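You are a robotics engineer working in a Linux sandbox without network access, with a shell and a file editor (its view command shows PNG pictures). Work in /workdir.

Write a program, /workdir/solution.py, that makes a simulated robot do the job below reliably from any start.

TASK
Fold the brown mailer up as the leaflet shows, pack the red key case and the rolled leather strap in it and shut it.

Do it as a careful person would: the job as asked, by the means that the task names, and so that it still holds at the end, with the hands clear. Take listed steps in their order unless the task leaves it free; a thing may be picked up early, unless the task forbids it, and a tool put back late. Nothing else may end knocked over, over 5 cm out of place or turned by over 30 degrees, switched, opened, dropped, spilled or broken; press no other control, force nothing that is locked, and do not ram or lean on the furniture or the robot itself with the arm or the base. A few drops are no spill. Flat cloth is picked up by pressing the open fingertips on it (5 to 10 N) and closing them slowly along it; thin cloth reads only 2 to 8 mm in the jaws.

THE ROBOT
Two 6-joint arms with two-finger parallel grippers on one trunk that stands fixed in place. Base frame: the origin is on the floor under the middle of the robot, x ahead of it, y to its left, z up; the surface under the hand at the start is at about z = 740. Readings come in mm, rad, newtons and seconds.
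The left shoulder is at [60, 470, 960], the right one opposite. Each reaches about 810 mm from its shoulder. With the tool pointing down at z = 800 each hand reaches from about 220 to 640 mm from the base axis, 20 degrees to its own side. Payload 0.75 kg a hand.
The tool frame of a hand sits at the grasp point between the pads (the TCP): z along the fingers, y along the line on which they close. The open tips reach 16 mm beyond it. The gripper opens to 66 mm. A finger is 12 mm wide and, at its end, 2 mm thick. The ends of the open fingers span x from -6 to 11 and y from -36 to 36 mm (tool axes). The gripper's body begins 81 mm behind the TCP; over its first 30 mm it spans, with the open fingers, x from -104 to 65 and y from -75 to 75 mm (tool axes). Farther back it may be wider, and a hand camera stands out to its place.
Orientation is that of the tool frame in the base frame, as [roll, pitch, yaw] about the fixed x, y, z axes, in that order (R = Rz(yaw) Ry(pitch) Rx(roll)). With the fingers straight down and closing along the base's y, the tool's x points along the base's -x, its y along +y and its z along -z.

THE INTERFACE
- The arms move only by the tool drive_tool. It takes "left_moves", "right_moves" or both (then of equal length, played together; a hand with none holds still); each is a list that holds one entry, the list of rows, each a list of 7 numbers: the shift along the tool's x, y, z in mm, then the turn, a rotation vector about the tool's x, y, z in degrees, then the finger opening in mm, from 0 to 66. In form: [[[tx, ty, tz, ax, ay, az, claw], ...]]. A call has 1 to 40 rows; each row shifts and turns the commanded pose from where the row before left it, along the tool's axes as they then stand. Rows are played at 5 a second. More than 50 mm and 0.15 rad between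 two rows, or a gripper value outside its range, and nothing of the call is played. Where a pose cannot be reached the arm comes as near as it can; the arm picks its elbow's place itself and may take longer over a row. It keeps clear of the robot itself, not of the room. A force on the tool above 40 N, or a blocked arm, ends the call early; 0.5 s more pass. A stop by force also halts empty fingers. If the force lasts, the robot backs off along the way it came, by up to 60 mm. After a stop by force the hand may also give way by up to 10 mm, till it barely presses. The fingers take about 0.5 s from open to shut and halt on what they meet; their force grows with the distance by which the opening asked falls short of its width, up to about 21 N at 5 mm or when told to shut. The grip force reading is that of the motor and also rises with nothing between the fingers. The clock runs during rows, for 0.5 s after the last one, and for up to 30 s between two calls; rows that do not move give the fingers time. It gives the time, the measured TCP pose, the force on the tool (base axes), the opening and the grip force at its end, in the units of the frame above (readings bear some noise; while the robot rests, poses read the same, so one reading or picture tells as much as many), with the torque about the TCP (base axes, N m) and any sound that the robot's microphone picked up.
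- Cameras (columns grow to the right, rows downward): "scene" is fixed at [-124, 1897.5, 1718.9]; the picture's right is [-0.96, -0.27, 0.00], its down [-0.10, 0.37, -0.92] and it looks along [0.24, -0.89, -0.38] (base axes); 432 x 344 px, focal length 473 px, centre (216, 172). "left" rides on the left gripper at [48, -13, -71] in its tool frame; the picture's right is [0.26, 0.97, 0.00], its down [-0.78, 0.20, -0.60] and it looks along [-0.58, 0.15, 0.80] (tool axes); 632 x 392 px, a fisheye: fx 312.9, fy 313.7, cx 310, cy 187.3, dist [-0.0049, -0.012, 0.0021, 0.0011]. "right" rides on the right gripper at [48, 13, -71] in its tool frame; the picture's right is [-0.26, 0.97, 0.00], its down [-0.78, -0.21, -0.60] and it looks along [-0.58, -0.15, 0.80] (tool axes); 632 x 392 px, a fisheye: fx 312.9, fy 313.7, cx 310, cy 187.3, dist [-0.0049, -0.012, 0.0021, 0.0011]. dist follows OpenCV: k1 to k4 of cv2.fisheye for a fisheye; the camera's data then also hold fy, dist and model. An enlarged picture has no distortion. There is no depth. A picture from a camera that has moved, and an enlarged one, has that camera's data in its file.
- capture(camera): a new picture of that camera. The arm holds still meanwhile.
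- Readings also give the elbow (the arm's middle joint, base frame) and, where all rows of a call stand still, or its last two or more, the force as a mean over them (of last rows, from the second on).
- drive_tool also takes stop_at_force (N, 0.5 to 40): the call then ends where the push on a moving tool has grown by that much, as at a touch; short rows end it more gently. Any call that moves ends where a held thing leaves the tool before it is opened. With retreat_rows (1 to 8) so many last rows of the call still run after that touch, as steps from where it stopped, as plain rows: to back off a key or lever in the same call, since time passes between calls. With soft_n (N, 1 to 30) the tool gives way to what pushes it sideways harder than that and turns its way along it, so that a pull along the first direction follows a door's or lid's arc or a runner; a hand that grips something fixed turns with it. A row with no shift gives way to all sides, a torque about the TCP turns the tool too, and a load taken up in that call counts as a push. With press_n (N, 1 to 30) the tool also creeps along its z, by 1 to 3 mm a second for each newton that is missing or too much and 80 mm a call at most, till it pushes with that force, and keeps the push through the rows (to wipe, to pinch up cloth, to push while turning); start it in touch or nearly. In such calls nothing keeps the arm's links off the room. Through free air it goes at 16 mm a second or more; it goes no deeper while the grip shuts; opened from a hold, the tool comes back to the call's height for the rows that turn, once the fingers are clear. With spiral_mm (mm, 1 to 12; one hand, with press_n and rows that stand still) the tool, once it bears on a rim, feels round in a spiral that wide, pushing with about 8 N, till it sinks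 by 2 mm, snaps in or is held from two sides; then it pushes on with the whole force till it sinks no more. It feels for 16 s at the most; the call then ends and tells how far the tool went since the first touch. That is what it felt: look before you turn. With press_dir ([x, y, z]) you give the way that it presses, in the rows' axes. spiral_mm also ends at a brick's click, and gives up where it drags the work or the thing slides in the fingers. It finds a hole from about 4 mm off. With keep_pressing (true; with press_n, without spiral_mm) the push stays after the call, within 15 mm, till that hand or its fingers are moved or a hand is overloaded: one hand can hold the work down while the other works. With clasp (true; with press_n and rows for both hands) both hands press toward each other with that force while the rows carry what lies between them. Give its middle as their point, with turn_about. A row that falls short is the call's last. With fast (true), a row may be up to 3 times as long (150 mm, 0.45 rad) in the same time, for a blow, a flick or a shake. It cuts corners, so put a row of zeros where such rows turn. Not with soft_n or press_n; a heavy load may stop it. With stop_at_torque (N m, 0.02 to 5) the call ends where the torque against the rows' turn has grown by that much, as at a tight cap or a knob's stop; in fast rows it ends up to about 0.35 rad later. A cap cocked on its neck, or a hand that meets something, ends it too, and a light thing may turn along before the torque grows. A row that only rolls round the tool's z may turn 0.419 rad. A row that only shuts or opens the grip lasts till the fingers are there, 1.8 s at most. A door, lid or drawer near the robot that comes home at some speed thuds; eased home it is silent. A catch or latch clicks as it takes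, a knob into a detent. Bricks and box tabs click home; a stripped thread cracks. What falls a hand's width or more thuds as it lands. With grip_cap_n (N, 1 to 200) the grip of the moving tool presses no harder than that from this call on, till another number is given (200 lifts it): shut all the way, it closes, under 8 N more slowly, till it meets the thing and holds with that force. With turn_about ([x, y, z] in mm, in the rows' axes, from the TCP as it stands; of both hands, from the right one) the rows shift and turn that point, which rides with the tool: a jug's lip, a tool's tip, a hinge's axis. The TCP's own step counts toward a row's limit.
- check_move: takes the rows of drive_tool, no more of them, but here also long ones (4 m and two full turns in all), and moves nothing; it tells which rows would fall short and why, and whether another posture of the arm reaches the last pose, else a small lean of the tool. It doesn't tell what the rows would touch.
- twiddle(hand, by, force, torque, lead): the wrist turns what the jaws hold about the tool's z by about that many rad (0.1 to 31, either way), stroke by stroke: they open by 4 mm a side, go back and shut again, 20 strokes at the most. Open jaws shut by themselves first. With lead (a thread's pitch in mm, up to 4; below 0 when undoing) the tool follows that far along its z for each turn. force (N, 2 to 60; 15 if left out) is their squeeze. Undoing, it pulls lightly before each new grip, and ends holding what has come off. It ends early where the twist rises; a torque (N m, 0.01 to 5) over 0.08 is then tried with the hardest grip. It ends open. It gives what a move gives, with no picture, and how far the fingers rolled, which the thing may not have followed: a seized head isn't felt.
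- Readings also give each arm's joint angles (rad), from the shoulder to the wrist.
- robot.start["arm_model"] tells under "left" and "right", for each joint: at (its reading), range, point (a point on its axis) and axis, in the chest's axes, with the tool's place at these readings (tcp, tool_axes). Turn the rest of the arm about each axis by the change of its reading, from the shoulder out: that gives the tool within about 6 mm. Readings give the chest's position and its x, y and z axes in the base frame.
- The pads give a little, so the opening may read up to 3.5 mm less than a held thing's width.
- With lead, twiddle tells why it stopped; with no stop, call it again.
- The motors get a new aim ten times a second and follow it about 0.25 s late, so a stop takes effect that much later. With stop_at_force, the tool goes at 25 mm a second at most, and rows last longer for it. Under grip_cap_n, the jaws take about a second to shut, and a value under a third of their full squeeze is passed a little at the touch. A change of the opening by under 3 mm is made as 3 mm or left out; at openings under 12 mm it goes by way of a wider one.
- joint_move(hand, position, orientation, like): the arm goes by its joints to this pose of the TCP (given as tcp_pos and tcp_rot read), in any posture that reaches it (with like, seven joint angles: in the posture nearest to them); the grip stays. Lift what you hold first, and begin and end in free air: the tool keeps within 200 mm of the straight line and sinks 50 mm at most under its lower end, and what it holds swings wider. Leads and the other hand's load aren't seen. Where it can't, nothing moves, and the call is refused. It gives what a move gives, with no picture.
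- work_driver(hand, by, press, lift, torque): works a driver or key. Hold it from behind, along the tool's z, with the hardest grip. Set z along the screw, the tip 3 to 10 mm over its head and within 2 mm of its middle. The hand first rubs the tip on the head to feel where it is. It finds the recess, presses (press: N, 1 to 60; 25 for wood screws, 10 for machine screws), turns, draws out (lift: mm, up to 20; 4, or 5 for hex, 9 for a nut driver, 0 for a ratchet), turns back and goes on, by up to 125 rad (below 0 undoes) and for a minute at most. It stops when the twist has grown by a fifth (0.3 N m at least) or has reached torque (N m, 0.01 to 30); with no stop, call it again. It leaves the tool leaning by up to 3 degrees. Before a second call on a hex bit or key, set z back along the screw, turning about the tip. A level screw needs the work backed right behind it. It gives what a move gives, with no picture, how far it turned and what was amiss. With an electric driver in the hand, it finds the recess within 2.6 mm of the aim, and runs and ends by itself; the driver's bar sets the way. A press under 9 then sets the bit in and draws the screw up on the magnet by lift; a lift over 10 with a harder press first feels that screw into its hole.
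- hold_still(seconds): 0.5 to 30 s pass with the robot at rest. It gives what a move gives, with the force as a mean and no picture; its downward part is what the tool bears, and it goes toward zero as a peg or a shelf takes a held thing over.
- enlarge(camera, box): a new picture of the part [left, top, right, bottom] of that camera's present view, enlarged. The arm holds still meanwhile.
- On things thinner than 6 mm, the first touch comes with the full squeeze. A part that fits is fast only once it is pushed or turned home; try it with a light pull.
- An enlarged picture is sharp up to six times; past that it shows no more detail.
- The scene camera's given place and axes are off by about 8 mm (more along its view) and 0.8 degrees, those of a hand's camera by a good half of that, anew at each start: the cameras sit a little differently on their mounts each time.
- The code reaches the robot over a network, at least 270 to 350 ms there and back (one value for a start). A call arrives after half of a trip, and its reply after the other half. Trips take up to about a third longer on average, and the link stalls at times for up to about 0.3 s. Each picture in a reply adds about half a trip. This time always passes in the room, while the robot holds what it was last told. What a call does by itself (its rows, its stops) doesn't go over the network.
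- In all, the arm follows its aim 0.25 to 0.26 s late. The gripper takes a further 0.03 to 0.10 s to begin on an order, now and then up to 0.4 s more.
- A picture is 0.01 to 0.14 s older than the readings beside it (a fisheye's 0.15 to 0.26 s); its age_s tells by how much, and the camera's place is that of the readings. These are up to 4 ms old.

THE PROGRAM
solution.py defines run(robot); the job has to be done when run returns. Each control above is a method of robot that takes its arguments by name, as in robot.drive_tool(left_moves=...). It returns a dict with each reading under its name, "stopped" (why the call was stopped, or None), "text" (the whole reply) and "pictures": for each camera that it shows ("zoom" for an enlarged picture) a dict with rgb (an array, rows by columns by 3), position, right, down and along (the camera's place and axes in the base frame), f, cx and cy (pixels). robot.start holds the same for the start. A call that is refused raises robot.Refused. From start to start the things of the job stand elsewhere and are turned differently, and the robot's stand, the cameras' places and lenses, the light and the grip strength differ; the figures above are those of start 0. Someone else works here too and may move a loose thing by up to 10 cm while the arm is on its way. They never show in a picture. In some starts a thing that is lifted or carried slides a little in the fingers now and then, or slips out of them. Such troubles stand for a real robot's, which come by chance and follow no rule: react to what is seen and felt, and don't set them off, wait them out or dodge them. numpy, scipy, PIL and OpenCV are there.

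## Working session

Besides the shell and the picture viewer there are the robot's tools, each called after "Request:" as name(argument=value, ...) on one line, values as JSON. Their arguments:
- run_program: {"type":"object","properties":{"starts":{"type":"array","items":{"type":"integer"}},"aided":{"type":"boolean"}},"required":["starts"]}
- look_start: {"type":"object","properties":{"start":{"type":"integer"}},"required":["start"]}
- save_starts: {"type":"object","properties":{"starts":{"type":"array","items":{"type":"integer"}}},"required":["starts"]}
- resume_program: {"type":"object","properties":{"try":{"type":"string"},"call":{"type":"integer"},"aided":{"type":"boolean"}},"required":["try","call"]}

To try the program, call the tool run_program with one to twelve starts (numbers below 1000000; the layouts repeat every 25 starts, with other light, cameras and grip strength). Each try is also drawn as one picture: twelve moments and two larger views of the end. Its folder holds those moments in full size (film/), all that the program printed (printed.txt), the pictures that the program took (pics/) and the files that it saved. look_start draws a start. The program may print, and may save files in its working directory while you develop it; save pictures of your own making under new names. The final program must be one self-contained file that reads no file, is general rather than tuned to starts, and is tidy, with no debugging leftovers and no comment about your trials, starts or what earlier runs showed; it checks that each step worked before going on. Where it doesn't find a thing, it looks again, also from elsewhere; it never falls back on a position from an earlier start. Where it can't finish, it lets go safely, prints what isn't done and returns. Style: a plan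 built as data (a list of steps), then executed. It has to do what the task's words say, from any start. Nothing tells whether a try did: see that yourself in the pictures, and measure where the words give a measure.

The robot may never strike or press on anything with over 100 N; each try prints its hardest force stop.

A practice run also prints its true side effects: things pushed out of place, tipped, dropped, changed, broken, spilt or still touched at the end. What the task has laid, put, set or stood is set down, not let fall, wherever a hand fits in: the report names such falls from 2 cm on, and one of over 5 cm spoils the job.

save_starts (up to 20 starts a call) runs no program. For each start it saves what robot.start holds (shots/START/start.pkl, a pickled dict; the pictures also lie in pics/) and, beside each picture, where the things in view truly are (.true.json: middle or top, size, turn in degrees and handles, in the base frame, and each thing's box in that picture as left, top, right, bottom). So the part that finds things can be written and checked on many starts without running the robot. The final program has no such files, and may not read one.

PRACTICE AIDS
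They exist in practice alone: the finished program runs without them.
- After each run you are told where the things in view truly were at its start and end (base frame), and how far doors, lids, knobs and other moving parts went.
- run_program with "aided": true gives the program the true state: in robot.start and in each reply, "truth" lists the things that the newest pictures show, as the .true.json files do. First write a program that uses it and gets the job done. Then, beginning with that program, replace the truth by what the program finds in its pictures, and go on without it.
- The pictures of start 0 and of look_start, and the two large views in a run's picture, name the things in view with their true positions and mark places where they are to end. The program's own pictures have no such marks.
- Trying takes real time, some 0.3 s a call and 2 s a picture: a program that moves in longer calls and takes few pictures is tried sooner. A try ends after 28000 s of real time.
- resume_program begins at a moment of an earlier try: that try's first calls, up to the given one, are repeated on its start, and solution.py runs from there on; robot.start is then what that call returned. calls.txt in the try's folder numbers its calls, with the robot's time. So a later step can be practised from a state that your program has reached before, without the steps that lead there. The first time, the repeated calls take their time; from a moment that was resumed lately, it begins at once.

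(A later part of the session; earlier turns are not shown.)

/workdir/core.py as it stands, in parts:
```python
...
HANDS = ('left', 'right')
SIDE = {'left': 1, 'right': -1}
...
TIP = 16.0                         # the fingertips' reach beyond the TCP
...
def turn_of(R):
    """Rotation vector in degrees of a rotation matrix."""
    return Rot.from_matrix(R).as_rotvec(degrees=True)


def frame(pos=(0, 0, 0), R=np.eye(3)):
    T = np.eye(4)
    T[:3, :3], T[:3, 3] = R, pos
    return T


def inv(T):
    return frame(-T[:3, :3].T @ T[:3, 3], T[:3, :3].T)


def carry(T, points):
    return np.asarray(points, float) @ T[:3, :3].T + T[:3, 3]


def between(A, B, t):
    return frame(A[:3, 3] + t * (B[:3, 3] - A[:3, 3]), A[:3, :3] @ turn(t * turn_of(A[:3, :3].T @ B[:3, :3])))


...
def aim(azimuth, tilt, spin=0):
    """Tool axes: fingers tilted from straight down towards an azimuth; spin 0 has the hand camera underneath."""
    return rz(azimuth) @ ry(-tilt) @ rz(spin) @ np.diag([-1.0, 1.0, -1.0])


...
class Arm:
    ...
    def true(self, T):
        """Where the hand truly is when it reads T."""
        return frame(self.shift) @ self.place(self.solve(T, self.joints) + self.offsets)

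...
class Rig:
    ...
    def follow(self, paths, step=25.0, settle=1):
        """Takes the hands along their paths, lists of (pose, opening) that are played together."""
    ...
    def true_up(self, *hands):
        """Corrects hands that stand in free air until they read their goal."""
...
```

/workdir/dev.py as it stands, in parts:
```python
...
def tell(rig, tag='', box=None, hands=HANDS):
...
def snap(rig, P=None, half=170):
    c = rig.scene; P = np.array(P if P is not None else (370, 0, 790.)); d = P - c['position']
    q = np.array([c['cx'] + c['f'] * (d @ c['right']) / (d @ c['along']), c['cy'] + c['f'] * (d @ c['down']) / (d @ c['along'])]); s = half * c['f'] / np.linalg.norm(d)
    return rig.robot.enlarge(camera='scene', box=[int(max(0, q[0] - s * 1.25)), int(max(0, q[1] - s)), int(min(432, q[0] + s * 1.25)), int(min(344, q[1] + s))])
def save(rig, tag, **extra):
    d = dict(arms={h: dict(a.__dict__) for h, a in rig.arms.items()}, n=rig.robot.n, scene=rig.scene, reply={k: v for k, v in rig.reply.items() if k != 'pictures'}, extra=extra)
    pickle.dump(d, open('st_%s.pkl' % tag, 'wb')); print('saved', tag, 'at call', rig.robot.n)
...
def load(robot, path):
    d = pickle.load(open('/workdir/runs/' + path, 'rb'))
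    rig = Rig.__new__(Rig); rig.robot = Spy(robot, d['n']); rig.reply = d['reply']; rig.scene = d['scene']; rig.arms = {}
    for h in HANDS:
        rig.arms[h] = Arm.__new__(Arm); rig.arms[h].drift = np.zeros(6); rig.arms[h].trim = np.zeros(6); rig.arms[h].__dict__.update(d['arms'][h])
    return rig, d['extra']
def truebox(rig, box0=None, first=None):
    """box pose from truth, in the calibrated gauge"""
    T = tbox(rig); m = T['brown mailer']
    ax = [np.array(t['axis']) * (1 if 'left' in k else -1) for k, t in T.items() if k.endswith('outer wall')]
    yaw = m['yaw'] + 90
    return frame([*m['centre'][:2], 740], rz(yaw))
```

```bash
cd /workdir && cat vis.py && cat dev.py && cat mk.sh && cat e3.py
```

```text
# ---------------------------------------------------------------- pictures

def camera_mount(hand):
    s = SIDE[hand]
    right, along = np.array([0.2564 * s, 0.9666, 0]), np.array([-0.5767, 0.153 * s, 0.8025])
    R = Rot.from_matrix(np.column_stack([right, np.cross(along, right), along])).as_matrix()
    return frame((48, -12.7 * s, -71.3 - TIP), R)


class View:
    """A picture of a hand camera."""

    def __init__(self, picture, arm):
        self.lens = picture
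        self.arm = arm
        axes = np.column_stack([picture[k] for k in ('right', 'down', 'along')])
        read = frame(picture['position'], Rot.from_matrix(axes).as_matrix()) @ inv(camera_mount(arm.hand))
        self.joints = arm.solve(read, arm.joints)
        self.rgb = cv2.GaussianBlur(picture['rgb'].astype(np.float32), (0, 0), 0.7)
        self.light = self.rgb.mean(-1)
        dark = cv2.morphologyEx((self.light < 58).astype(np.uint8), cv2.MORPH_OPEN, np.ones((5, 5)))
        self.hidden = cv2.dilate(dark, np.ones((5, 5))) > 0
        self.warm = np.where(self.hidden, np.nan, self.rgb[..., 0] - self.rgb[..., 2])
        self.card = np.clip((self.warm / (self.light + 10) - 0.1) * 6, -1, 1)
        self.mount = camera_mount(arm.hand)

    def pose(self, errors=None):
        """The camera's true pose, given the arm's errors."""
        e = np.r_[self.arm.offsets, self.arm.shift, self.arm.mount] if errors is None else errors
        return frame(e[6:9]) @ self.arm.place(self.joints + e[:6]) @ self.mount @ frame(e[9:12], turn(e[12:]))

    def pixels(self, X):
        """Projects points given in the camera's frame."""
        c = self.lens
        r = np.hypot(X[..., 0], X[..., 1]) + 1e-9
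        a = np.arctan2(r, X[..., 2])
        s = a * np.polyval([*c['dist'][::-1], 1], a * a) / r
        return np.stack([c['cx'] + c['f'] * X[..., 0] * s, c['cy'] + c['fy'] * X[..., 1] * s], -1)


def sample(image, pixels):
    flat = pixels.reshape(-1, pixels.shape[-2], 2).astype(np.float32)
    out = cv2.remap(image, flat[..., 0], flat[..., 1], cv2.INTER_LINEAR, borderValue=[np.nan] * 3)
    return out.reshape(pixels.shape[:-1] + image.shape[2:])


def look_pose(hand, target, distance, R):
    """The hand's pose, with axes R, that shows the target just above the fingertips in its picture."""
    mount = camera_mount(hand)
    ray = mount[:3, :3] @ [0, -0.2, 0.98]
    return frame(target - R @ (mount[:3, 3] + distance * ray), R)


# ---------------------------------------------------------------- the flat blank

RIM = [[(-106, 0), (-107.5, 5.5), (-111.5, 9.5), (-117, 11), (-117, 86), (-115.5, 86), (-113, 110), (-99.5, 135),
        (-61, 135)],
       [(-55.3, 137), (-55.3, 152.5), (-51, 152.5), (-48.5, 219.8), (-39, 219.8)], [(-18, 219.8), (18, 219.8)],
       [(39, 219.8), (48.5, 219.8), (51, 152.5), (55.3, 152.5), (55.3, 137)],
       [(61, 135), (99.5, 135), (113, 110), (115, 92)],
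       [(123, 92), (126, 98), (137, 112), (150, 123), (165, 131.5), (197, 131.5), (215.5, 78), (222.5, 78),
        (222.5, 72.5), (259, 72.5), (266.7, 71), (273.1, 66.6), (277.5, 60.2), (279, 52.5), (279, 0)]]


def rim_points():
    points, normals = [], []
    for line in RIM:
        for a, b in zip(np.array(line[:-1], float), np.array(line[1:], float)):
            length = np.linalg.norm(b - a)
            n, t = max(1, int(length / 5)), (b - a) / length
            for p in a + np.outer((np.arange(n) + 0.5) / n, b - a):
                for s in (1, -1):
                    points.append([p[0], s * p[1], 3])
                    normals.append([-t[1], s * t[0], 0])
    return np.array(points), np.array(normals)


RIM_POINTS, RIM_NORMALS = rim_points()


def rim_score(view, T, margin):
    """How well the blank at pose(s) T in the camera's frame has card just inside its rim and none outside."""
    def at(points):
        return sample(view.card, view.pixels(np.einsum('...ij,pj->...pi', T[..., :3, :3], points) + T[..., None, :3, 3]))
    inside = at(RIM_POINTS - margin * RIM_NORMALS)
    return np.nansum(inside - at(RIM_POINTS + margin * RIM_NORMALS), -1) + 0.3 * np.nansum(inside, -1)


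def search_blank(view):
    """The blank's rough pose in the base frame."""
    eye = inv(view.pose())
    best = frame((350, -50, TABLE))
    for reach, stride, swing, notch, margin in ((190, 15, 72, 8, 14), (20, 5, 8, 2, 7)):
        shifts = np.arange(-reach, reach + 1, stride)
        found = []
        for yaw in heading(best) + np.arange(-swing, swing + 1, notch):
            poses = np.array([frame(best[:3, 3] + (x, y, 0), rz(yaw)) for x in shifts for y in shifts])
            scores = rim_score(view, eye @ poses, margin)
            found.append((scores.max(), poses[scores.argmax()]))
        best = max(found, key=lambda f: f[0])[1]
    return best


def fit_blank(view, guess, swing):
    """The flat blank's pose in the camera's frame, from its rim; None if the picture doesn't show it."""
    T = inv(view.pose()) @ guess
    angles = np.arange(-swing, swing + 0.1)
    poses = np.array([frame(R=turn((a, b, c))) @ T for a in angles for b in angles for c in (-swing / 2, 0, swing / 2)])
    T = poses[rim_score(view, poses, 4).argmax()]
    along = np.cross(RIM_NORMALS, [0, 0, 1])
    for radius in (14, 10, 6, 4, 3, 3):
        here = view.pixels(carry(T, RIM_POINTS))
        normal = (view.pixels(carry(T, RIM_POINTS + along)) - here) @ [[0, 1], [-1, 0]]
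        outward = view.pixels(carry(T, RIM_POINTS + RIM_NORMALS)) - here
        normal *= (np.sign((normal * outward).sum(1)) / np.linalg.norm(normal, axis=1))[:, None]
        spots = np.arange(-radius - 1, radius + 1.1, 0.5)
        profile = sample(view.warm, here[:, None] + spots[None, :, None] * normal[:, None])
        drop, spots = profile[:, :-4] - profile[:, 4:], spots[2:-2]
        seen = ~np.isnan(drop).any(1)
        drop = np.nan_to_num(drop)
        weight = np.clip(drop - 0.6 * drop.max(1)[:, None], 0, None) * (abs(spots - spots[drop.argmax(1)][:, None]) < 2.1)
        edge = here + ((weight @ spots) / (weight.sum(1) + 1e-9))[:, None] * normal
        good = seen & (drop.max(1) > 8)
        if good.sum() < 40:
            return None

        def misses(x):
            moved = frame(x[:3], turn(x[3:] / 5)) @ T
            return ((view.pixels(carry(moved, RIM_POINTS[good])) - edge[good]) * normal[good]).sum(1)
        fit = least_squares(misses, np.zeros(6), loss='cauchy', f_scale=max(0.6, radius / 6))
        T = frame(fit.x[:3], turn(fit.x[3:] / 5)) @ T
    return T if (abs(fit.fun) < 1).sum() > max(40, 0.7 * seen.sum()) else None


def calibrate(arms, sightings, box):
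    """Fits the arms' errors and the blank's pose to sightings (view, blank in the camera's frame)."""
    spread = np.array([0.7, 0.7, 0.7, 3, 3, 3, 8, 4, 4, 4, 4, 4, 0.4, 0.4, 0.4])

    def unpack(x):
        return (frame(box[:3, 3] + (x[0], x[1], 0), rz(heading(box) + x[2])),
                {h: x[3 + 15 * k:18 + 15 * k] for k, h in enumerate(HANDS)})

    def misses(x):
        pose, errors = unpack(x)
        out = [errors[h] / spread for h in HANDS]
        for view, seen in sightings:
            model = inv(view.pose(errors[view.arm.hand])) @ pose
            middle = carry(inv(seen), (0, 0, 0.8 * np.linalg.norm(seen[:3, 3])))
            out += [(carry(model, middle) - carry(seen, middle)) / 0.5, turn_of(model[:3, :3] @ seen[:3, :3].T) / 0.15]
        return np.concatenate(out)
    x = np.concatenate([np.zeros(3)] + [np.r_[arms[h].offsets, arms[h].shift, arms[h].mount] for h in HANDS])
    fit = least_squares(misses, x, loss='soft_l1', f_scale=3)
    pose, errors = unpack(fit.x)
    for h in HANDS:
        arms[h].offsets, arms[h].shift, arms[h].mount = np.split(errors[h], [6, 9])
        arms[h].goal = arms[h].true(arms[h].place(arms[h].joints))
    return pose, np.sqrt(np.mean(fit.fun[30:] ** 2))


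# Views of the blank: azimuth from the arm's own, tilt, spin, distance, and the point looked at (u, v to the hand's side)
SURVEY = [(0, 0, 0, 300, (50, 30)), (0, 5, 75, 260, (50, 60)), (0, 30, 80, 240, (60, 60)), (35, 30, 60, 230, (60, 60)),
          (30, 25, -10, 230, (20, 50)), (0, 28, -70, 230, (40, 60)), (-35, 30, -70, 240, (40, 60)),
          (0, -5, -50, 230, (40, 110))]


def park_pose(hand):
    return frame((300, 300 * SIDE[hand], 950), aim(-40 * SIDE[hand], 0))


def survey(rig):
    """Finds the blank and learns the arms' errors from pictures of it."""
    rig.follow({h: [(park_pose(h), 66)] for h in HANDS}, step=40)
    box, sightings = frame((350, -100, TABLE)), []
    for hand in ('right', 'left'):
        arm, s = rig.arms[hand], SIDE[hand]
        for k, (azimuth, tilt, spin, distance, (u, v)) in enumerate(SURVEY):
            target = carry(box, (u, s * v, 0))
            own = np.degrees(np.arctan2(*(target - arm.shoulder)[1::-1]))
            pose = look_pose(hand, target, distance, aim(own - s * azimuth, tilt, s * spin))
            while arm.stretch(pose) > 585:
                pose[:2, 3] -= 5 * rz(own)[:2, 0]
            rig.follow({hand: [(pose, 66)]}, step=40, settle=2)
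            view = rig.picture(hand)
            seen = fit_blank(view, search_blank(view) if k == 0 else box, 4 if k == 0 else 7)
            if seen is not None:
                sightings.append((view, seen))
                box, misfit = calibrate(rig.arms, sightings, box)
            else:
                print('no fit', hand, k)
        rig.follow({hand: [(park_pose(hand), 66)]}, step=40)
    print('box', box[:3, 3], heading(box), 'misfit', misfit)
    for h in HANDS:
        print(h, rig.arms[h].offsets, rig.arms[h].shift, rig.arms[h].mount)
    return box, sightings

import pickle, time, os, json
np.set_printoptions(precision=1, suppress=True, linewidth=220)
SHORT = lambda n: n.replace('brown mailer ', '').replace('right ', 'R').replace('left ', 'L').replace(' wall', '').replace(' ear', 'E').replace('lid wing', 'wing').replace('wall top', 'top').replace('tuck ', '')
class Spy:
    def __init__(s, robot, n=0):
        s._r, s.n, s.start, s.Refused, s.truth = robot, n, robot.start, robot.Refused, robot.start.get('truth')
    def __getattr__(s, k):
        f = getattr(s._r, k)
        def g(**a):
            r = f(**a); s.n += 1; s.truth = r.get('truth', s.truth)
            odd = [l for l in r['text'].split('\n') if not l.startswith(('t:', 'left_', 'right_', 'chest', 'left joints', 'right joints', 'taken')) and 'times; it has' not in l and l.strip()]
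            if odd: print('  TEXT', s.n, odd)
            return r
        return g
def tbox(rig):
    T = {t['name']: t for t in rig.robot.truth or []}
    return T
def tell(rig, tag='', box=None, hands=HANDS):
    T = tbox(rig); m = T.get('brown mailer')
    s = '[%d %.0fs] %s ' % (rig.robot.n, rig.reply['t'], tag)
    if m and box is not None: s += 'box %s %s t%s ' % (m['centre'], m['yaw'] + 90, m['tilt'])
    s += ' '.join('%s=%d' % (SHORT(k), round(T[k]['now'])) for k in sorted(T) if 'now' in T[k] and abs(T[k]['now']) > .5)
    for h in hands:
        W = rig.where(h); g = rig.arms[h].goal; B = inv(box) if box is not None else np.eye(4)
        s += ' | %s tip %s err %s F %s w %s' % (h[0], carry(B, W[:3, 3]), B[:3, :3] @ (W - g)[:3, 3], B[:3, :3] @ rig.reply[h + '_ft_force'], rig.reply[h + '_width'])
    print(s)
def snap(rig, P=None, half=170):
    c = rig.scene; P = np.array(P if P is not None else (370, 0, 790.)); d = P - c['position']
    q = np.array([c['cx'] + c['f'] * (d @ c['right']) / (d @ c['along']), c['cy'] + c['f'] * (d @ c['down']) / (d @ c['along'])]); s = half * c['f'] / np.linalg.norm(d)
    return rig.robot.enlarge(camera='scene', box=[int(max(0, q[0] - s * 1.25)), int(max(0, q[1] - s)), int(min(432, q[0] + s * 1.25)), int(min(344, q[1] + s))])
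def save(rig, tag, **extra):
    d = dict(arms={h: dict(a.__dict__) for h, a in rig.arms.items()}, n=rig.robot.n, scene=rig.scene, reply={k: v for k, v in rig.reply.items() if k != 'pictures'}, extra=extra)
    pickle.dump(d, open('st_%s.pkl' % tag, 'wb')); print('saved', tag, 'at call', rig.robot.n)
def fresh(robot):
    rig = Rig(Spy(robot)); rig.scene = {k: v for k, v in robot.start['pictures']['scene'].items() if k != 'rgb'}
    return rig
def load(robot, path):
    d = pickle.load(open('/workdir/runs/' + path, 'rb'))
    rig = Rig.__new__(Rig); rig.robot = Spy(robot, d['n']); rig.reply = d['reply']; rig.scene = d['scene']; rig.arms = {}
    for h in HANDS:
        rig.arms[h] = Arm.__new__(Arm); rig.arms[h].drift = np.zeros(6); rig.arms[h].trim = np.zeros(6); rig.arms[h].__dict__.update(d['arms'][h])
    return rig, d['extra']
def truebox(rig, box0=None, first=None):
    """box pose from truth, in the calibrated gauge"""
    T = tbox(rig); m = T['brown mailer']
    ax = [np.array(t['axis']) * (1 if 'left' in k else -1) for k, t in T.items() if k.endswith('outer wall')]
    yaw = m['yaw'] + 90
    return frame([*m['centre'][:2], 740], rz(yaw))
#!/bin/bash
cd /workdir; cat core.py vis.py dev.py "$@" > solution.py; python3 -c "import solution"
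def run(robot):
    rig,ex=load(robot,'008_start13/st_cal.pkl'); box=ex['box']
    G=box@inv(frame([320,-93,740],rz(5)))
    def P(p,R,w=0,finger=0):
        R=box[:3,:3]@R; return (frame(carry(box,p)-finger*R[:,1]*(w/2+1),R),w)
    def show(tag,hands=HANDS,pic=False):
        if pic: snap(rig,carry(box,(0,-100,30)),130)
        tell(rig,tag,box,hands)
    RL=aim(-70,15,0); RR=aim(90,45,-90)
    rig.follow({'left':[P((0,60,60),RL),P((0,55,12),RL)],'right':[P((0,-200,80),RR),P((-85,-150,30),RR),P((-85,-150,10),RR)]},step=30)
    rig.follow({'left':[P((0,58,-2),RL)]},step=8); snap(rig); show('down')
    box=G@truebox(rig)
    def arc(u,v0,r,angs): return [P((u,v0-r*np.cos(np.radians(a)),1.5+r*np.sin(np.radians(a))),RR) for a in angs]
    rig.follow({'right':[P((-80,-142,0.5),RR),P((-80,-131,1),RR)]},step=3); show('pin',['right'])
    rig.follow({'right':arc(-80,-85,45,range(5,41,5))},step=3); show('40',['right'])
    rig.follow({'right':[P((-80,-150,35),RR)]},step=6); show('rel',['right'])
    for a in (60,80,100,120,140):
        rig.follow({'right':[P((-80,-150,3),RR),P((-80,-135,3),RR)]+arc(-80,-85,33,range(0,a-19,10))},step=6); show('max',['right'])
        rig.follow({'right':arc(-80,-85,33,range(a-20,0,-20))+[P((-80,-150,10),RR)]},step=10); show('rel',[])
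    rig.robot.hold_still(seconds=10); snap(rig); show('10s',[])
```

View /workdir/start0/pics/000_scene.png

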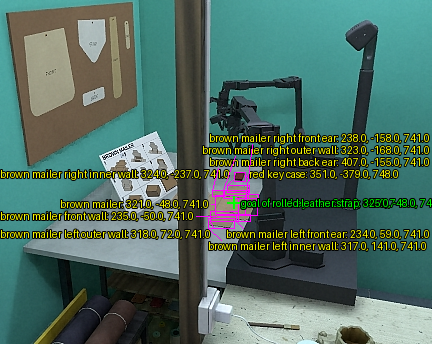

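```bash
cd /workdir && ls pics runs && ls runs/008_start13 runs/008_start13/* | head -60 && python3 -c "
import json
d=json.load(open('shots/1/pics/000_scene.true.json')) if __import__('os').path.exists('shots/1/pics/000_scene.true.json') else None
print(json.dumps(d)[:6000])
"
```

```text
pics:
blank.png
blank_raw.png
m.png
m1.png
m2.png

runs:
003_start2
004_start13
005_start11
005_start13
006_start0
006_start11
007_start0
007_start13
008_start13
009_start13
010_start13
011_start13
012_start13
013_start13
runs/008_start13/calls.txt
runs/008_start13/film.png
runs/008_start13/printed.txt
runs/008_start13/sight.pkl
runs/008_start13/solution.py
runs/008_start13/st_cal.pkl

runs/008_start13:
calls.txt
film
film.png
pics
printed.txt
sight.pkl
solution.py
st_cal.pkl

runs/008_start13/film:
00_0s.png
01_10s.png
02_24s.png
03_31s.png
04_37s.png
05_43s.png
06_57s.png
07_64s.png
08_70s.png
09_75s.png
10_86s.png
11_88s.png

runs/008_start13/pics:
000_left.json
000_left.png
000_right.json
000_right.png
000_scene.json
000_scene.png
003_right.json
003_right.png
006_right.json
006_right.png
008_right.json
008_right.png
011_right.json
011_right.png
013_right.json
013_right.png
016_right.json
016_right.png
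018_right.json
018_right.png
021_right.json
021_right.png
025_left.json
025_left.png
028_left.json
028_left.png
030_left.json
030_left.png
{"time_s": 0.0, "things": [{"name": "brown mailer", "centre": [312.0, -113.0, 741.0], "size": [176.0, 108.0, 3.0], "yaw": -57.0, "tilt": 0, "foot_top_z": [740.0, 743.0], "box": [200, 170, 272, 226]}, {"name": "red key case", "centre": [307.0, -436.0, 748.0], "size": [85.0, 46.0, 16.0], "yaw": -81.0, "tilt": 0, "foot_top_z": [740.0, 756.0], "box": [296, 276, 332, 307]}, {"name": "brown mailer inside", "top": [315.0, -111.0, 743.0], "size": [132.0, 81.0], "yaw": -57.0}, {"name": "rolled leather strap", "centre": [320.0, 283.0, 751.0], "size": [54.0, 54.0, 22.0], "yaw": -90.0, "tilt": 0, "foot_top_z": [740.0, 762.0], "box": [148, 86, 166, 105]}, {"name": "brown mailer left back ear", "centre": [323.0, 24.0, 741.0], "handles": [[310.0, 37.0, 741.0]], "moves": "turns", "axis": [0.84, 0.54, 0.0], "pivot": [338.0, 5.0, 741.0], "now": 0.0, "shut_open": [90.0, 0.0], "box": [199, 150, 221, 169]}, {"name": "brown mailer left lid wing", "centre": [400.0, 63.0, 741.0], "handles": [[396.0, 88.0, 741.0]], "moves": "turns", "axis": [0.84, 0.54, 0.0], "pivot": [411.0, 43.0, 741.0], "now": 0.0, "shut_open": [90.0, 0.0], "box": [212, 123, 234, 151]}, {"name": "brown mailer back wall", "centre": [384.0, -67.0, 741.0], "moves": "turns", "axis": [0.54, -0.84, 0.0], "pivot": [357.0, -84.0, 741.0], "now": -0.0, "shut_open": [90.0, 0.0], "box": [214, 151, 278, 189]}, {"name": "brown mailer right inner wall", "centre": [415.0, -272.0, 741.0], "handles": [[427.0, -292.0, 741.0]], "moves": "turns", "axis": [-0.84, -0.54, 0.0], "pivot": [398.0, -246.0, 741.0], "now": 0.0, "shut_open": [90.0, 0.0], "box": [286, 198, 317, 239]}, {"name": "brown mailer left outer wall",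 "centre": [247.0, -12.0, 741.0], "moves": "turns", "axis": [0.84, 0.54, 0.0], "pivot": [264.0, -39.0, 741.0], "now": -0.0, "shut_open": [90.0, 0.0], "box": [179, 163, 213, 205]}, {"name": "brown mailer lid", "centre": [454.0, -21.0, 741.0], "moves": "turns", "axis": [0.54, -0.84, 0.0], "pivot": [410.0, -50.0, 741.0], "now": -0.0, "shut_open": [90.0, 0.0], "box": [224, 121, 285, 168]}, {"name": "brown mailer left wall top", "centre": [228.0, 17.0, 741.0], "moves": "turns", "axis": [0.84, 0.54, 0.0], "pivot": [230.0, 14.0, 741.0], "now": 0.0, "shut_open": [90.0, 0.0], "box": [177, 164, 192, 197]}, {"name": "brown mailer right wall top", "centre": [396.0, -243.0, 741.0], "moves": "turns", "axis": [-0.84, -0.54, 0.0], "pivot": [394.0, -240.0, 741.0], "now": 0.0, "shut_open": [90.0, 0.0], "box": [284, 198, 296, 233]}, {"name": "brown mailer left inner wall", "centre": [209.0, 46.0, 741.0], "handles": [[197.0, 65.0, 741.0]], "moves": "turns", "axis": [0.84, 0.54, 0.0], "pivot": [226.0, 20.0, 741.0], "now": 0.0, "shut_open": [90.0, 0.0], "box": [162, 158, 190, 195]}, {"name": "brown mailer right outer wall", "centre": [377.0, -214.0, 741.0], "moves": "turns", "axis": [-0.84, -0.54, 0.0], "pivot": [360.0, -187.0, 741.0], "now": -0.0, "shut_open": [90.0, 0.0], "box": [261, 190, 294, 234]}, {"name": "brown mailer tuck flap", "centre": [522.0, 22.0, 741.0], "handles": [[538.0, 33.0, 741.0]], "moves": "turns", "axis": [0.54, -0.84, 0.0], "pivot": [498.0, 7.0, 741.0], "now": -0.0, "shut_open": [90.0, 0.0], "box": [237, 107, 287, 136]}, {"name": "brown mailer right front ear", "centre": [300.0, -250.0, 741.0], "handles": [[314.0, -263.0, 741.0]], "moves": "turns", "axis": [-0.84, -0.54, 0.0], "pivot": [286.0, -231.0, 741.0], "now": -0.0, "shut_open": [90.0, 0.0], "box": [253, 226, 276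, 249]}]}
```

View /workdir/pics/blank.png

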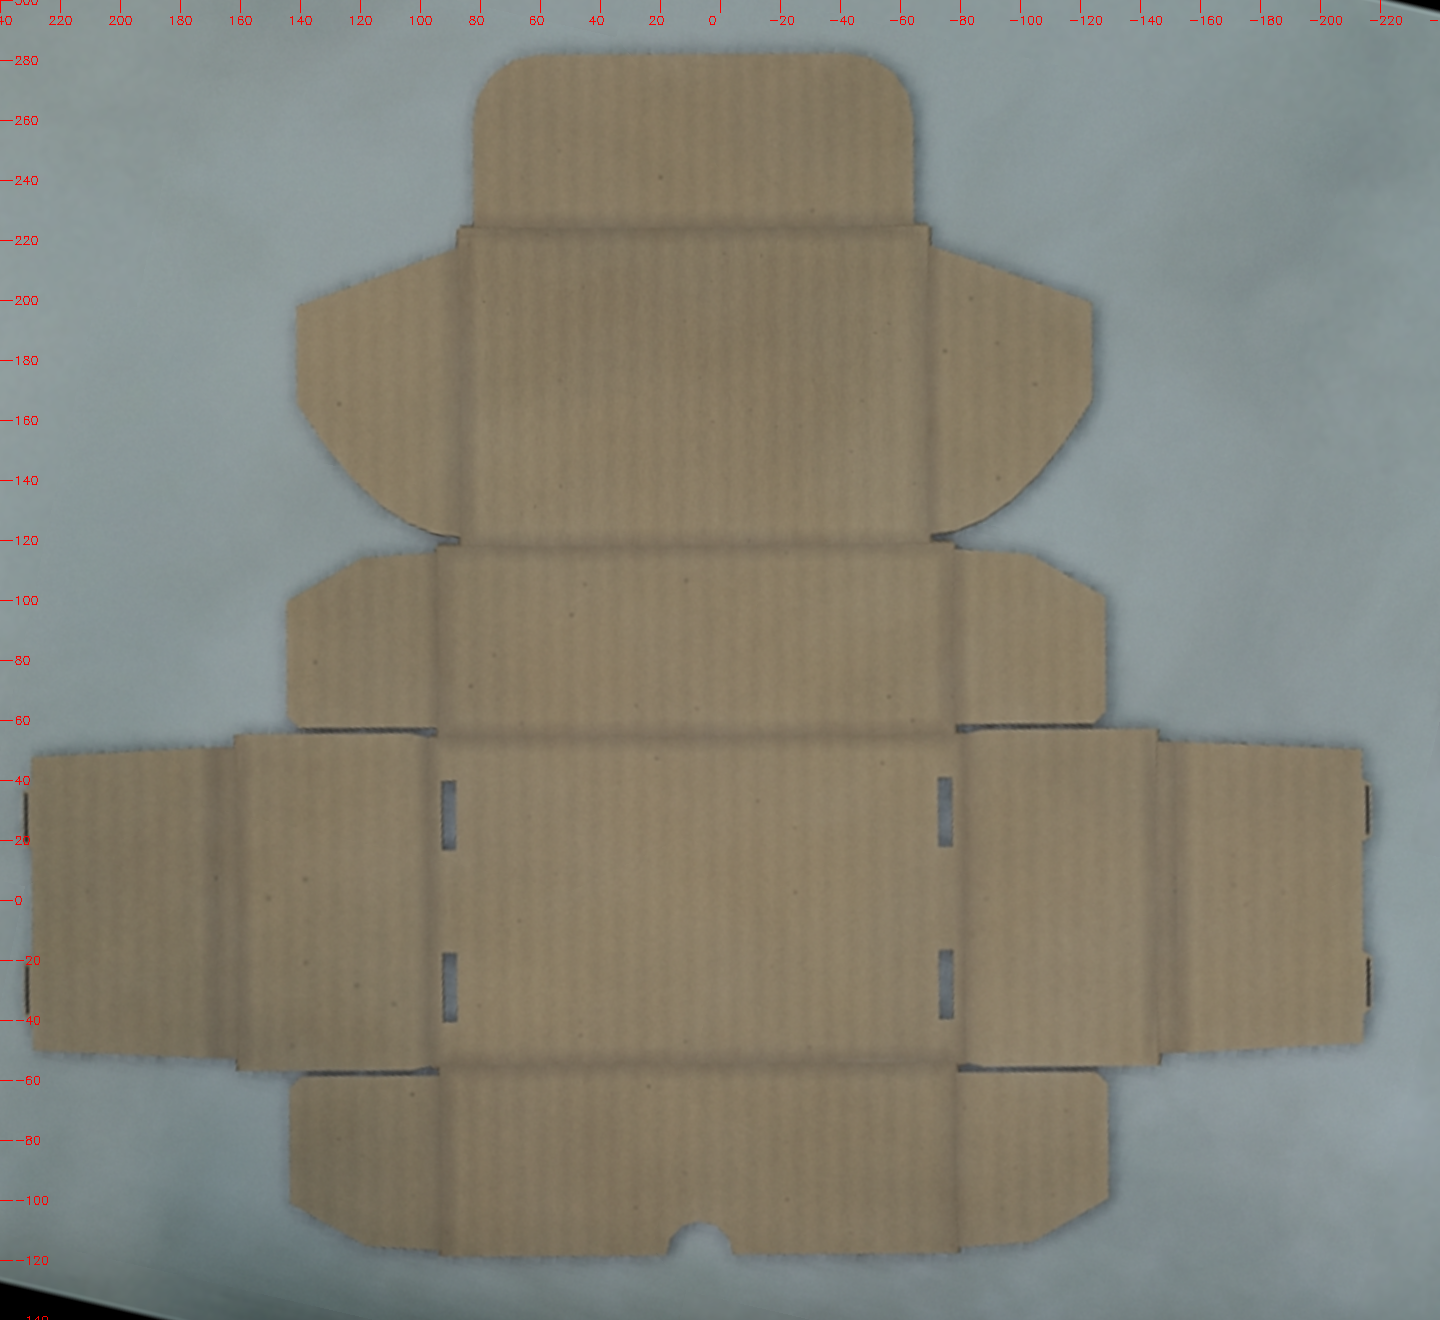

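```bash
cd /workdir && ls runs/003_start2/pics runs/004_start13/pics | head -60; cat runs/013_start13/printed.txt | head -40
```

```text
runs/003_start2/pics:
000_left.json
000_left.png
000_right.json
000_right.png
000_scene.json
000_scene.png
001_zoom.json
001_zoom.png
002_zoom.json
002_zoom.png
003_zoom.json
003_zoom.png
004_zoom.json
004_zoom.png
005_zoom.json
005_zoom.png
006_zoom.json
006_zoom.png
007_zoom.json
007_zoom.png
008_zoom.json
008_zoom.png
009_zoom.json
009_zoom.png
010_zoom.json
010_zoom.png

runs/004_start13/pics:
000_left.json
000_left.png
000_right.json
000_right.png
000_scene.json
000_scene.png
006_left.json
006_left.png
008_left.json
008_left.png
009_zoom.json
009_zoom.png
011_left.json
011_left.png
018_zoom.json
018_zoom.png
020_zoom.json
020_zoom.png
023_zoom.json
023_zoom.png
026_zoom.json
026_zoom.png
[39 76s] down box [320.0, -94.0, 741.0] 5.0 t0  | l tip [ 1.3 55.3  5.7] err [ 1.3 -2.7  7.7] F [-0.3 -1.9 14.5] w 0.0 | r tip [ -81.6 -146.2   10.4] err [3.4 3.8 0.4] F [-2.8 -1.5  4. ] w 0.0
[40 79s] pin box [320.0, -94.0, 741.0] 5.0 t0  | r tip [ -76.3 -133.1    1.8] err [ 3.7 -2.1  0.8] F [ -5.1 -12.4  10. ] w 0.0
[41 83s] 40 box [320.0, -94.0, 741.0] 5.0 t0 RfrontE=9 | r tip [ -80.5 -120.4   30.6] err [-0.5 -0.9  0.2] F [ 1.1  0.8 -7.3] w 0.0
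[42 86s] rel box [320.0, -94.0, 741.0] 5.0 t0 RfrontE=9 | r tip [ -79.1 -147.9   36. ] err [0.9 2.1 1. ] F [ 5.1  1.9 -8. ] w 0.0
[43 90s] max box [324.0, -89.0, 741.0] 3.0 t0 RfrontE=31 | r tip [ -78.2 -117.2   20.8] err [ 1.8 -7.  -1.9] F [ 0.2 -8.9 -4. ] w 0.0
[44 93s] rel box [324.0, -90.0, 741.0] 3.0 t0 RfrontE=13
[45 96s] max box [324.0, -90.0, 741.0] 3.0 t0 RfrontE=55 | r tip [ -76.  -101.3   31.2] err [4.  0.2 1.1] F [-1.7 -3.4 -5.6] w 0.0
[46 99s] rel box [324.0, -90.0, 741.0] 3.0 t0 RfrontE=26
[47 104s] max box [324.0, -90.0, 741.0] 3.0 t0 RfrontE=69 | r tip [-76.8 -90.6  34.5] err [3.2 0.1 0.5] F [-0.8 -2.8 -6.4] w 0.0
[48 107s] rel box [324.0, -90.0, 741.0] 3.0 t0 RfrontE=34
[49 112s] max box [324.0, -90.0, 741.0] 3.0 t0 RfrontE=86 | r tip [-77.5 -79.8  34.6] err [ 2.5 -0.5  0.6] F [-4.4 -5.3  4.1] w 0.0
[50 115s] rel box [324.0, -90.0, 741.0] 3.0 t0 RfrontE=43
[51 120s] max box [324.0, -90.0, 741.0] 3.0 t0 RfrontE=107 | r tip [-77.2 -68.4  30.3] err [2.8 0.1 0.2] F [-4.6 -3.9  5.6] w 0.0
[52 124s] rel box [324.0, -90.0, 741.0] 3.0 t0 RfrontE=55
[54 124s] 10s box [324.0, -90.0, 741.0] 3.0 t0 RfrontE=55
```

```bash
cd /workdir && cat >> dev.py <<'EOF'
class Lab:
    """experiment helper: poses in the box frame, box tracked from truth"""
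    def __init__(s, rig, box, G=None):
        s.rig, s.box = rig, box
        s.G = G if G is not None else frame(box[:3, 3] - truebox(rig)[:3, 3])
    def P(s, p, R, w=0, finger=0):
        R = s.box[:3, :3] @ R
        return (frame(carry(s.box, p) - finger * R[:, 1] * w / 2, R), w)
    def track(s): s.box = s.G @ truebox(s.rig)
    def show(s, tag, hands=(), pic=None, half=150):
        if pic is not None: snap(s.rig, carry(s.box, pic), half)
        tell(s.rig, tag, s.box, hands)
    def go(s, step=25, settle=1, **paths): s.rig.follow(paths, step=step, settle=settle)
def cs(a): return np.cos(np.radians(a))
def sn(a): return np.sin(np.radians(a))
EOF
cat > e4.py <<'EOF'
def run(robot):
    rig,ex=load(robot,'008_start13/st_cal.pkl'); box=ex['box']
    L=Lab(rig,box,frame(box[:3,3]-[320,-93,740])); P=L.P
    R=aim(0,0,0)
    L.go(right=[P((0,0,60),R,66),P((0,0,12),R,66)],step=40); rig.true_up('right'); snap(rig)
    L.go(right=[P((0,0,0),R,66)],step=6); L.show('down',['right'])
    L.box=L.G@frame((325,-25,740))
    L.go(right=[P((0,0,0),R,66)],step=8); L.show('dragged',['right'])
    L.go(right=[P((0,0,40),R,66)],step=10); L.show('up',['right'],(0,0,0),250)
    L.track()
    RL=aim(-70,15,0); RR=aim(0,15,90)
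    L.go(left=[P((30,70,60),RL),P((35,62,12),RL)],right=[P((-127,-50,40),RR,66,1),P((-127,-50,8),RR,66,1)],step=30); rig.true_up(*HANDS)
    L.go(left=[P((35,64,-2),RL)],right=[P((-124,-50,0),RR,66,1)],step=6); L.show('hold',HANDS)
    save(rig,'drag',box=L.box,G=L.G)
    arc=lambda r,angs,R=RR,w=66,f=1:[P((-54-r*cs(a),-50,1+r*sn(a)),R,w,f) for a in angs]
    L.go(right=arc(59,[0]),step=3); L.show('pin',['right'])
    for a in (10,20,30,40,50):
        L.go(right=arc(59,[a-5,a]),step=5); L.show('lift %d'%a,['right'])
    L.go(right=arc(75,[50]),step=8); L.show('rel',['right'],(-60,0,20))
    RC=aim(30,30,0)
    L.go(right=[P((-135,-50,40),RC),P((-130,-50,6),RC)],step=15)
    last=10
    for a in (60,90,120,140,160,170):
        L.go(right=arc(50,range(last,a+1,10),RC,0,0),step=10); L.show('push %d'%a,['right']); last=a
    L.show('max',HANDS,(-60,0,20))
    L.go(right=arc(50,range(160,50,-10),RC,0,0),step=15); L.show('rel',['right'],(-60,0,20))
    rig.robot.hold_still(seconds=10); L.go(right=[P((-100,-150,120),RC)],left=[P((30,150,120),RL)]); L.show('10s',[],(0,0,20),250)
    save(rig,'front',box=L.box,G=L.G)
EOF
./mk.sh e4.py
```

```text
(no output)
```

Request:
resume_program(try="008_start13", call=36, aided=true)

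```text
start 13: the program crashed; ended at 87 s after 10 calls; force stops 0; side effects: none; picture: runs/014_start13/film.png
truly, at the start (base frame, mm): brown mailer middle [320.0, -93.0, 741.0], turned -85.0 degrees; red key case middle [383.0, -435.0, 748.0], turned 19.0 degrees; brown mailer inside top [324.0, -93.0, 743.0], turned -85.0 degrees; rolled leather strap middle [370.0, 283.0, 751.0], turned -90.0 degrees; brown mailer right inner wall middle [337.0, -281.0, 741.0], turned to 0.0 degrees (shut 90.0, open 0.0); brown mailer right wall top middle [334.0, -247.0, 741.0], turned to 0.0 degrees (shut 90.0, open 0.0); brown mailer right outer wall middle [331.0, -213.0, 741.0], turned to -0.0 degrees (shut 90.0, open 0.0); brown mailer right back ear middle [414.0, -193.0, 741.0], turned to 0.0 degrees (shut 90.0, open 0.0); brown mailer left back ear middle [393.0, 23.0, 741.0], turned to 0.0 degrees (shut 90.0, open 0.0); brown mailer left outer wall middle [308.0, 26.0, 741.0], turned to -0.0 degrees (shut 90.0, open 0.0); brown mailer left wall top middle [305.0, 61.0, 741.0], turned to 0.0 degrees (shut 90.0, open 0.0); brown mailer right front ear middle [246.0, -209.0, 741.0], turned to -0.0 degrees (shut 90.0, open 0.0); brown mailer left inner wall middle [302.0, 95.0, 741.0], turned to 0.0 degrees (shut 90.0, open 0.0); brown mailer left lid wing middle [479.0, 23.0, 741.0], turned to 0.0 degrees (shut 90.0, open 0.0); brown mailer back wall middle [405.0, -85.0, 741.0], turned to -0.0 degrees (shut 90.0, open 0.0); brown mailer left front ear middle [226.0, 7.0, 741.0], turned to -0.0 degrees (shut 90.0, open 0.0)
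truly, at the end (base frame, mm): brown mailer middle [320.0, -93.0, 742.0], turned -85.0 degrees; red key case middle [383.0, -435.0, 748.0], turned 19.0 degrees; brown mailer inside top [324.0, -92.0, 743.0], turned -85.0 degrees; rolled leather strap middle [370.0, 283.0, 751.0], turned -90.0 degrees; brown mailer front wall middle [235.0, -101.0, 742.0], turned to 0.0 degrees (shut 90.0, open 0.0); brown mailer right front ear middle [246.0, -209.0, 742.0], turned to -0.0 degrees (shut 90.0, open 0.0); brown mailer left outer wall middle [308.0, 27.0, 742.0], turned to 0.0 degrees (shut 90.0, open 0.0); brown mailer left wall top middle [305.0, 61.0, 742.0], turned to -0.0 degrees (shut 90.0, open 0.0); brown mailer left back ear middle [393.0, 23.0, 741.0], turned to 0.0 degrees (shut 90.0, open 0.0); brown mailer left inner wall middle [302.0, 96.0, 742.0], turned to -0.0 degrees (shut 90.0, open 0.0); brown mailer right outer wall middle [331.0, -212.0, 742.0], turned to -0.0 degrees (shut 90.0, open 0.0); brown mailer left front ear middle [226.0, 8.0, 742.0], turned to -0.0 degrees (shut 90.0, open 0.0); brown mailer right wall top middle [334.0, -247.0, 742.0], turned to 0.0 degrees (shut 90.0, open 0.0); brown mailer back wall middle [405.0, -85.0, 741.0], turned to 0.0 degrees (shut 90.0, open 0.0); brown mailer left lid wing middle [479.0, 23.0, 742.0], turned to 0.0 degrees (shut 90.0, open 0.0); brown mailer right inner wall middle [337.0, -281.0, 742.0], turned to 0.0 degrees (shut 90.0, open 0.0)
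truly, parts that move: brown mailer right inner wall turns from 90 (shut) to 0 (open) degrees: 0 at the start, 0 to 0 on the way, 0 at the end; brown mailer right wall top turns from 90 (shut) to 0 (open) degrees: 0 at the start, 0 to 0 on the way, 0 at the end; brown mailer right outer wall turns from 90 (shut) to 0 (open) degrees: -0 at the start, -0 to -0 on the way, -0 at the end; brown mailer right back ear turns from 90 (shut) to 0 (open) degrees: 0 at the start, 0 to 0 on the way, -0 at the end; brown mailer left back ear turns from 90 (shut) to 0 (open) degrees: 0 at the start, 0 to 0 on the way, 0 at the end; brown mailer left outer wall turns from 90 (shut) to 0 (open) degrees: -0 at the start, -0 to -0 on the way, 0 at the end; brown mailer left wall top turns from 90 (shut) to 0 (open) degrees: 0 at the start, 0 to 0 on the way, -0 at the end; brown mailer right front ear turns from 90 (shut) to 0 (open) degrees: -0 at the start, -0 to -0 on the way, -0 at the end
[42 78s] down box [320.0, -93.0, 741.0] 5.0 t0  | r tip [2.1 3.3 5.5] err [2.1 3.3 5.5] F [-2.6 -2.8  3.5] w 65.6
[43 81s] dragged box [320.0, -93.0, 742.0] 5.0 t0  | r tip [-0.4  1.7  4.1] err [-0.4  1.7  4.1] F [-5.1 -9.6  2.1] w 65.6
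[45 83s] up box [320.0, -93.0, 742.0] 5.0 t0  | r tip [-1.6 -0.2 37.6] err [-1.6 -0.2 -2.4] F [ 0.8  0.3 -6.2] w 65.6
  TEXT 46 ["right hand out of reach, approached as far as the arm can: row 12 (row 12: the arm would meet the robot's body; short by 5.0 mm and 0.052 rad)"]
Traceback (most recent call last):
  File "solution.py", line 493, in run
    L.go(left=[P((30,70,60),RL),P((35,62,12),RL)],right=[P((-127,-50,40),RR,66,1),P((-127,-50,8),RR,66,1)],step=30); rig.true_up(*HANDS)
    ~~~~^^^^^^^^^^^^^^^^^^^^^^^^^^^^^^^^^^^^^^^^^^^^^^^^^^^^^^^^^^^^^^^^^^^^^^^^^^^^^^^^^^^^^^^^^^^^^^^^^^^^^^^^^^^
  File "solution.py", line 479, in go
    def go(s, step=25, settle=1, **paths): s.rig.follow(paths, step=step, settle=settle)
                                           ~~~~~~~~~~~~^^^^^^^^^^^^^^^^^^^^^^^^^^^^^^^^^
  File "solution.py", line 196, in follow
    raise Trouble('the arm was stopped: %s' % (self.reply['stopped'] or 'out of reach'))
<run_path>.Trouble: the arm was stopped: out of reach
```

View /workdir/runs/014_start13/film.png

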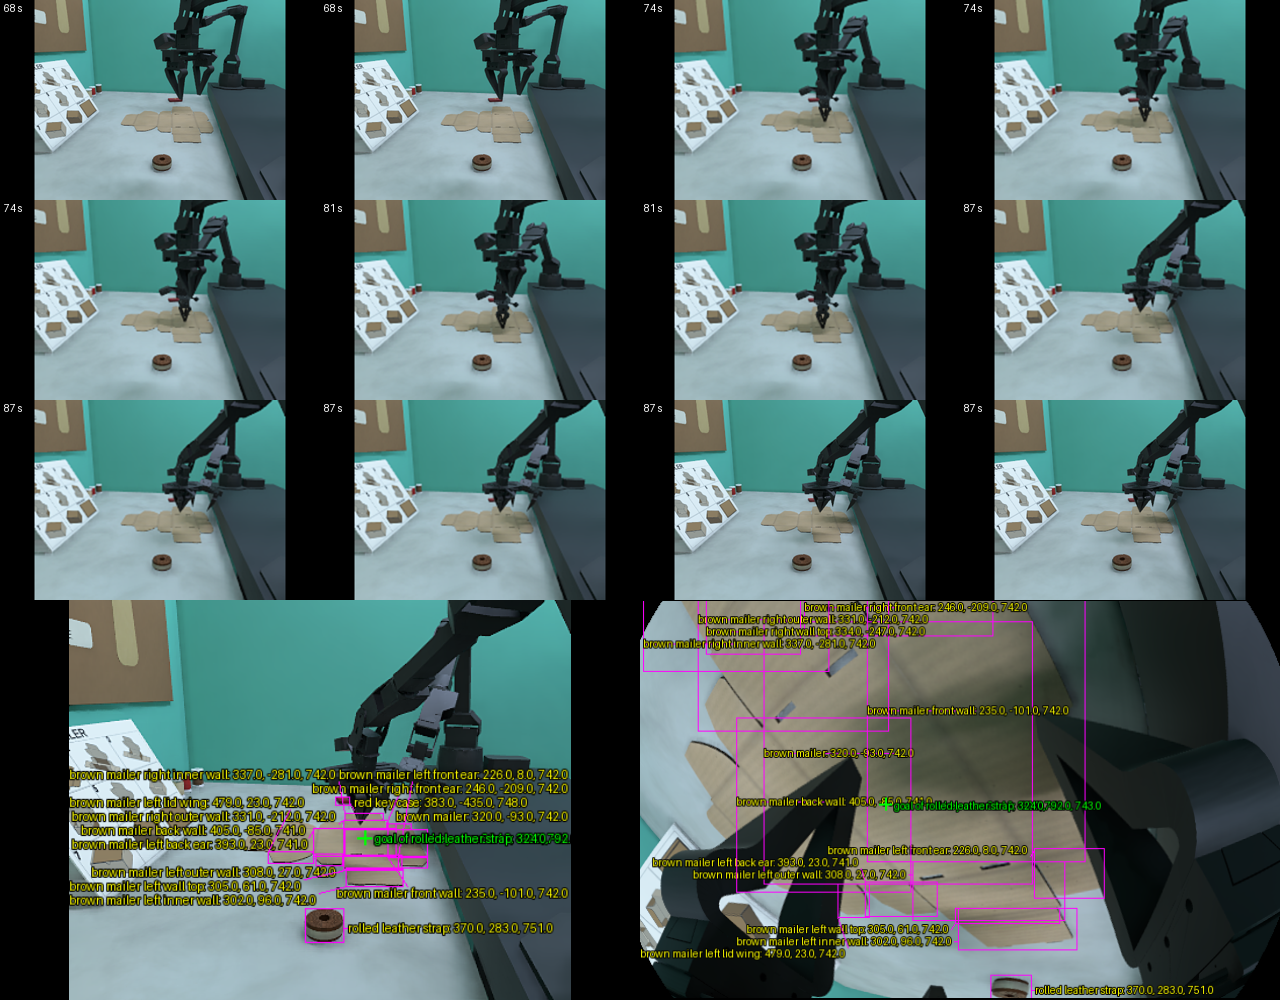

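```bash
cd /workdir && cat > e5.py <<'EOF'
import re
def rows_between(A,B,n,w):
    back=frame((0,0,-TIP)); out=[]; prev=A
    for i in range(1,n+1):
        T=between(A,B,i/n); s=inv(prev@back)@T@back; prev=T
        out.append([*map(float,s[:3,3]),*map(float,turn_of(s[:3,:3])),w])
    return out
def run(robot):
    rig,ex=load(robot,'008_start13/st_cal.pkl'); rob=robot
    cur={h:rig.arms[h].told for h in HANDS}
    first=True
    for name,R,w in [('vert s0',aim(0,0,0),0),('vert s90',aim(0,0,90),0),('vert s90 open',aim(0,0,90),66),('vert s180',aim(0,0,180),0),('az0 t15 s90',aim(0,15,90),66),('az0 t30 s90',aim(0,30,90),0),('az0 t30 s0',aim(0,30,0),0),('az0 t45 s90',aim(0,45,90),0),('az90 t30 s-90',aim(90,30,-90),0),('az90 t45 s0',aim(90,45,0),0),('az60 t45 s0',aim(60,45,0),0),('az180 t20 s-90',aim(180,20,-90),0)]:
        out=[]
        for y,z in ((-80,741),(-80,800),(-160,741)):
            A=frame((330,y,z),R); B=frame((130,y,z),R)
            rows=rows_between(cur['right'],A,1,w)+rows_between(A,B,25,w)
            r=rob.check_move(right_moves=[rows])
            if first: print(r['text'][:900]); first=False
            m=re.search(r'row[s]? (\d+)',r['text'])
            out.append((330-8*(int(m.group(1))-1),'body' in r['text']) if m else None)
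        print(name,out)
    # hand against hand
    for name,RL,RR in [('vert s90',aim(-90,0,90),aim(90,0,-90)),('vert s0',aim(-90,0,0),aim(90,0,0)),('t15 s90',aim(-90,15,90),aim(90,15,-90)),('t30 s90',aim(-90,30,90),aim(90,30,-90)),('t30 s0',aim(-90,30,0),aim(90,30,0)),('t45 s0',aim(-90,45,0),aim(90,45,0)),('t45 s90',aim(-90,45,90),aim(90,45,-90))]:
        mv={}
        for h,R in (('left',RL),('right',RR)):
            s=SIDE[h]; A=frame((320,s*150,760),R); B=frame((320,0,760),R)
            mv[h+'_moves']=[rows_between(cur[h],A,1,0)+rows_between(A,B,30,0)]
        r=rob.check_move(**mv); m=re.search(r'row[s]? (\d+)',r['text'])
        print(name,2*(150-5*(int(m.group(1))-1)) if m else None,r['text'][:300])
EOF
./mk.sh e5.py
```

```text
(no output)
```

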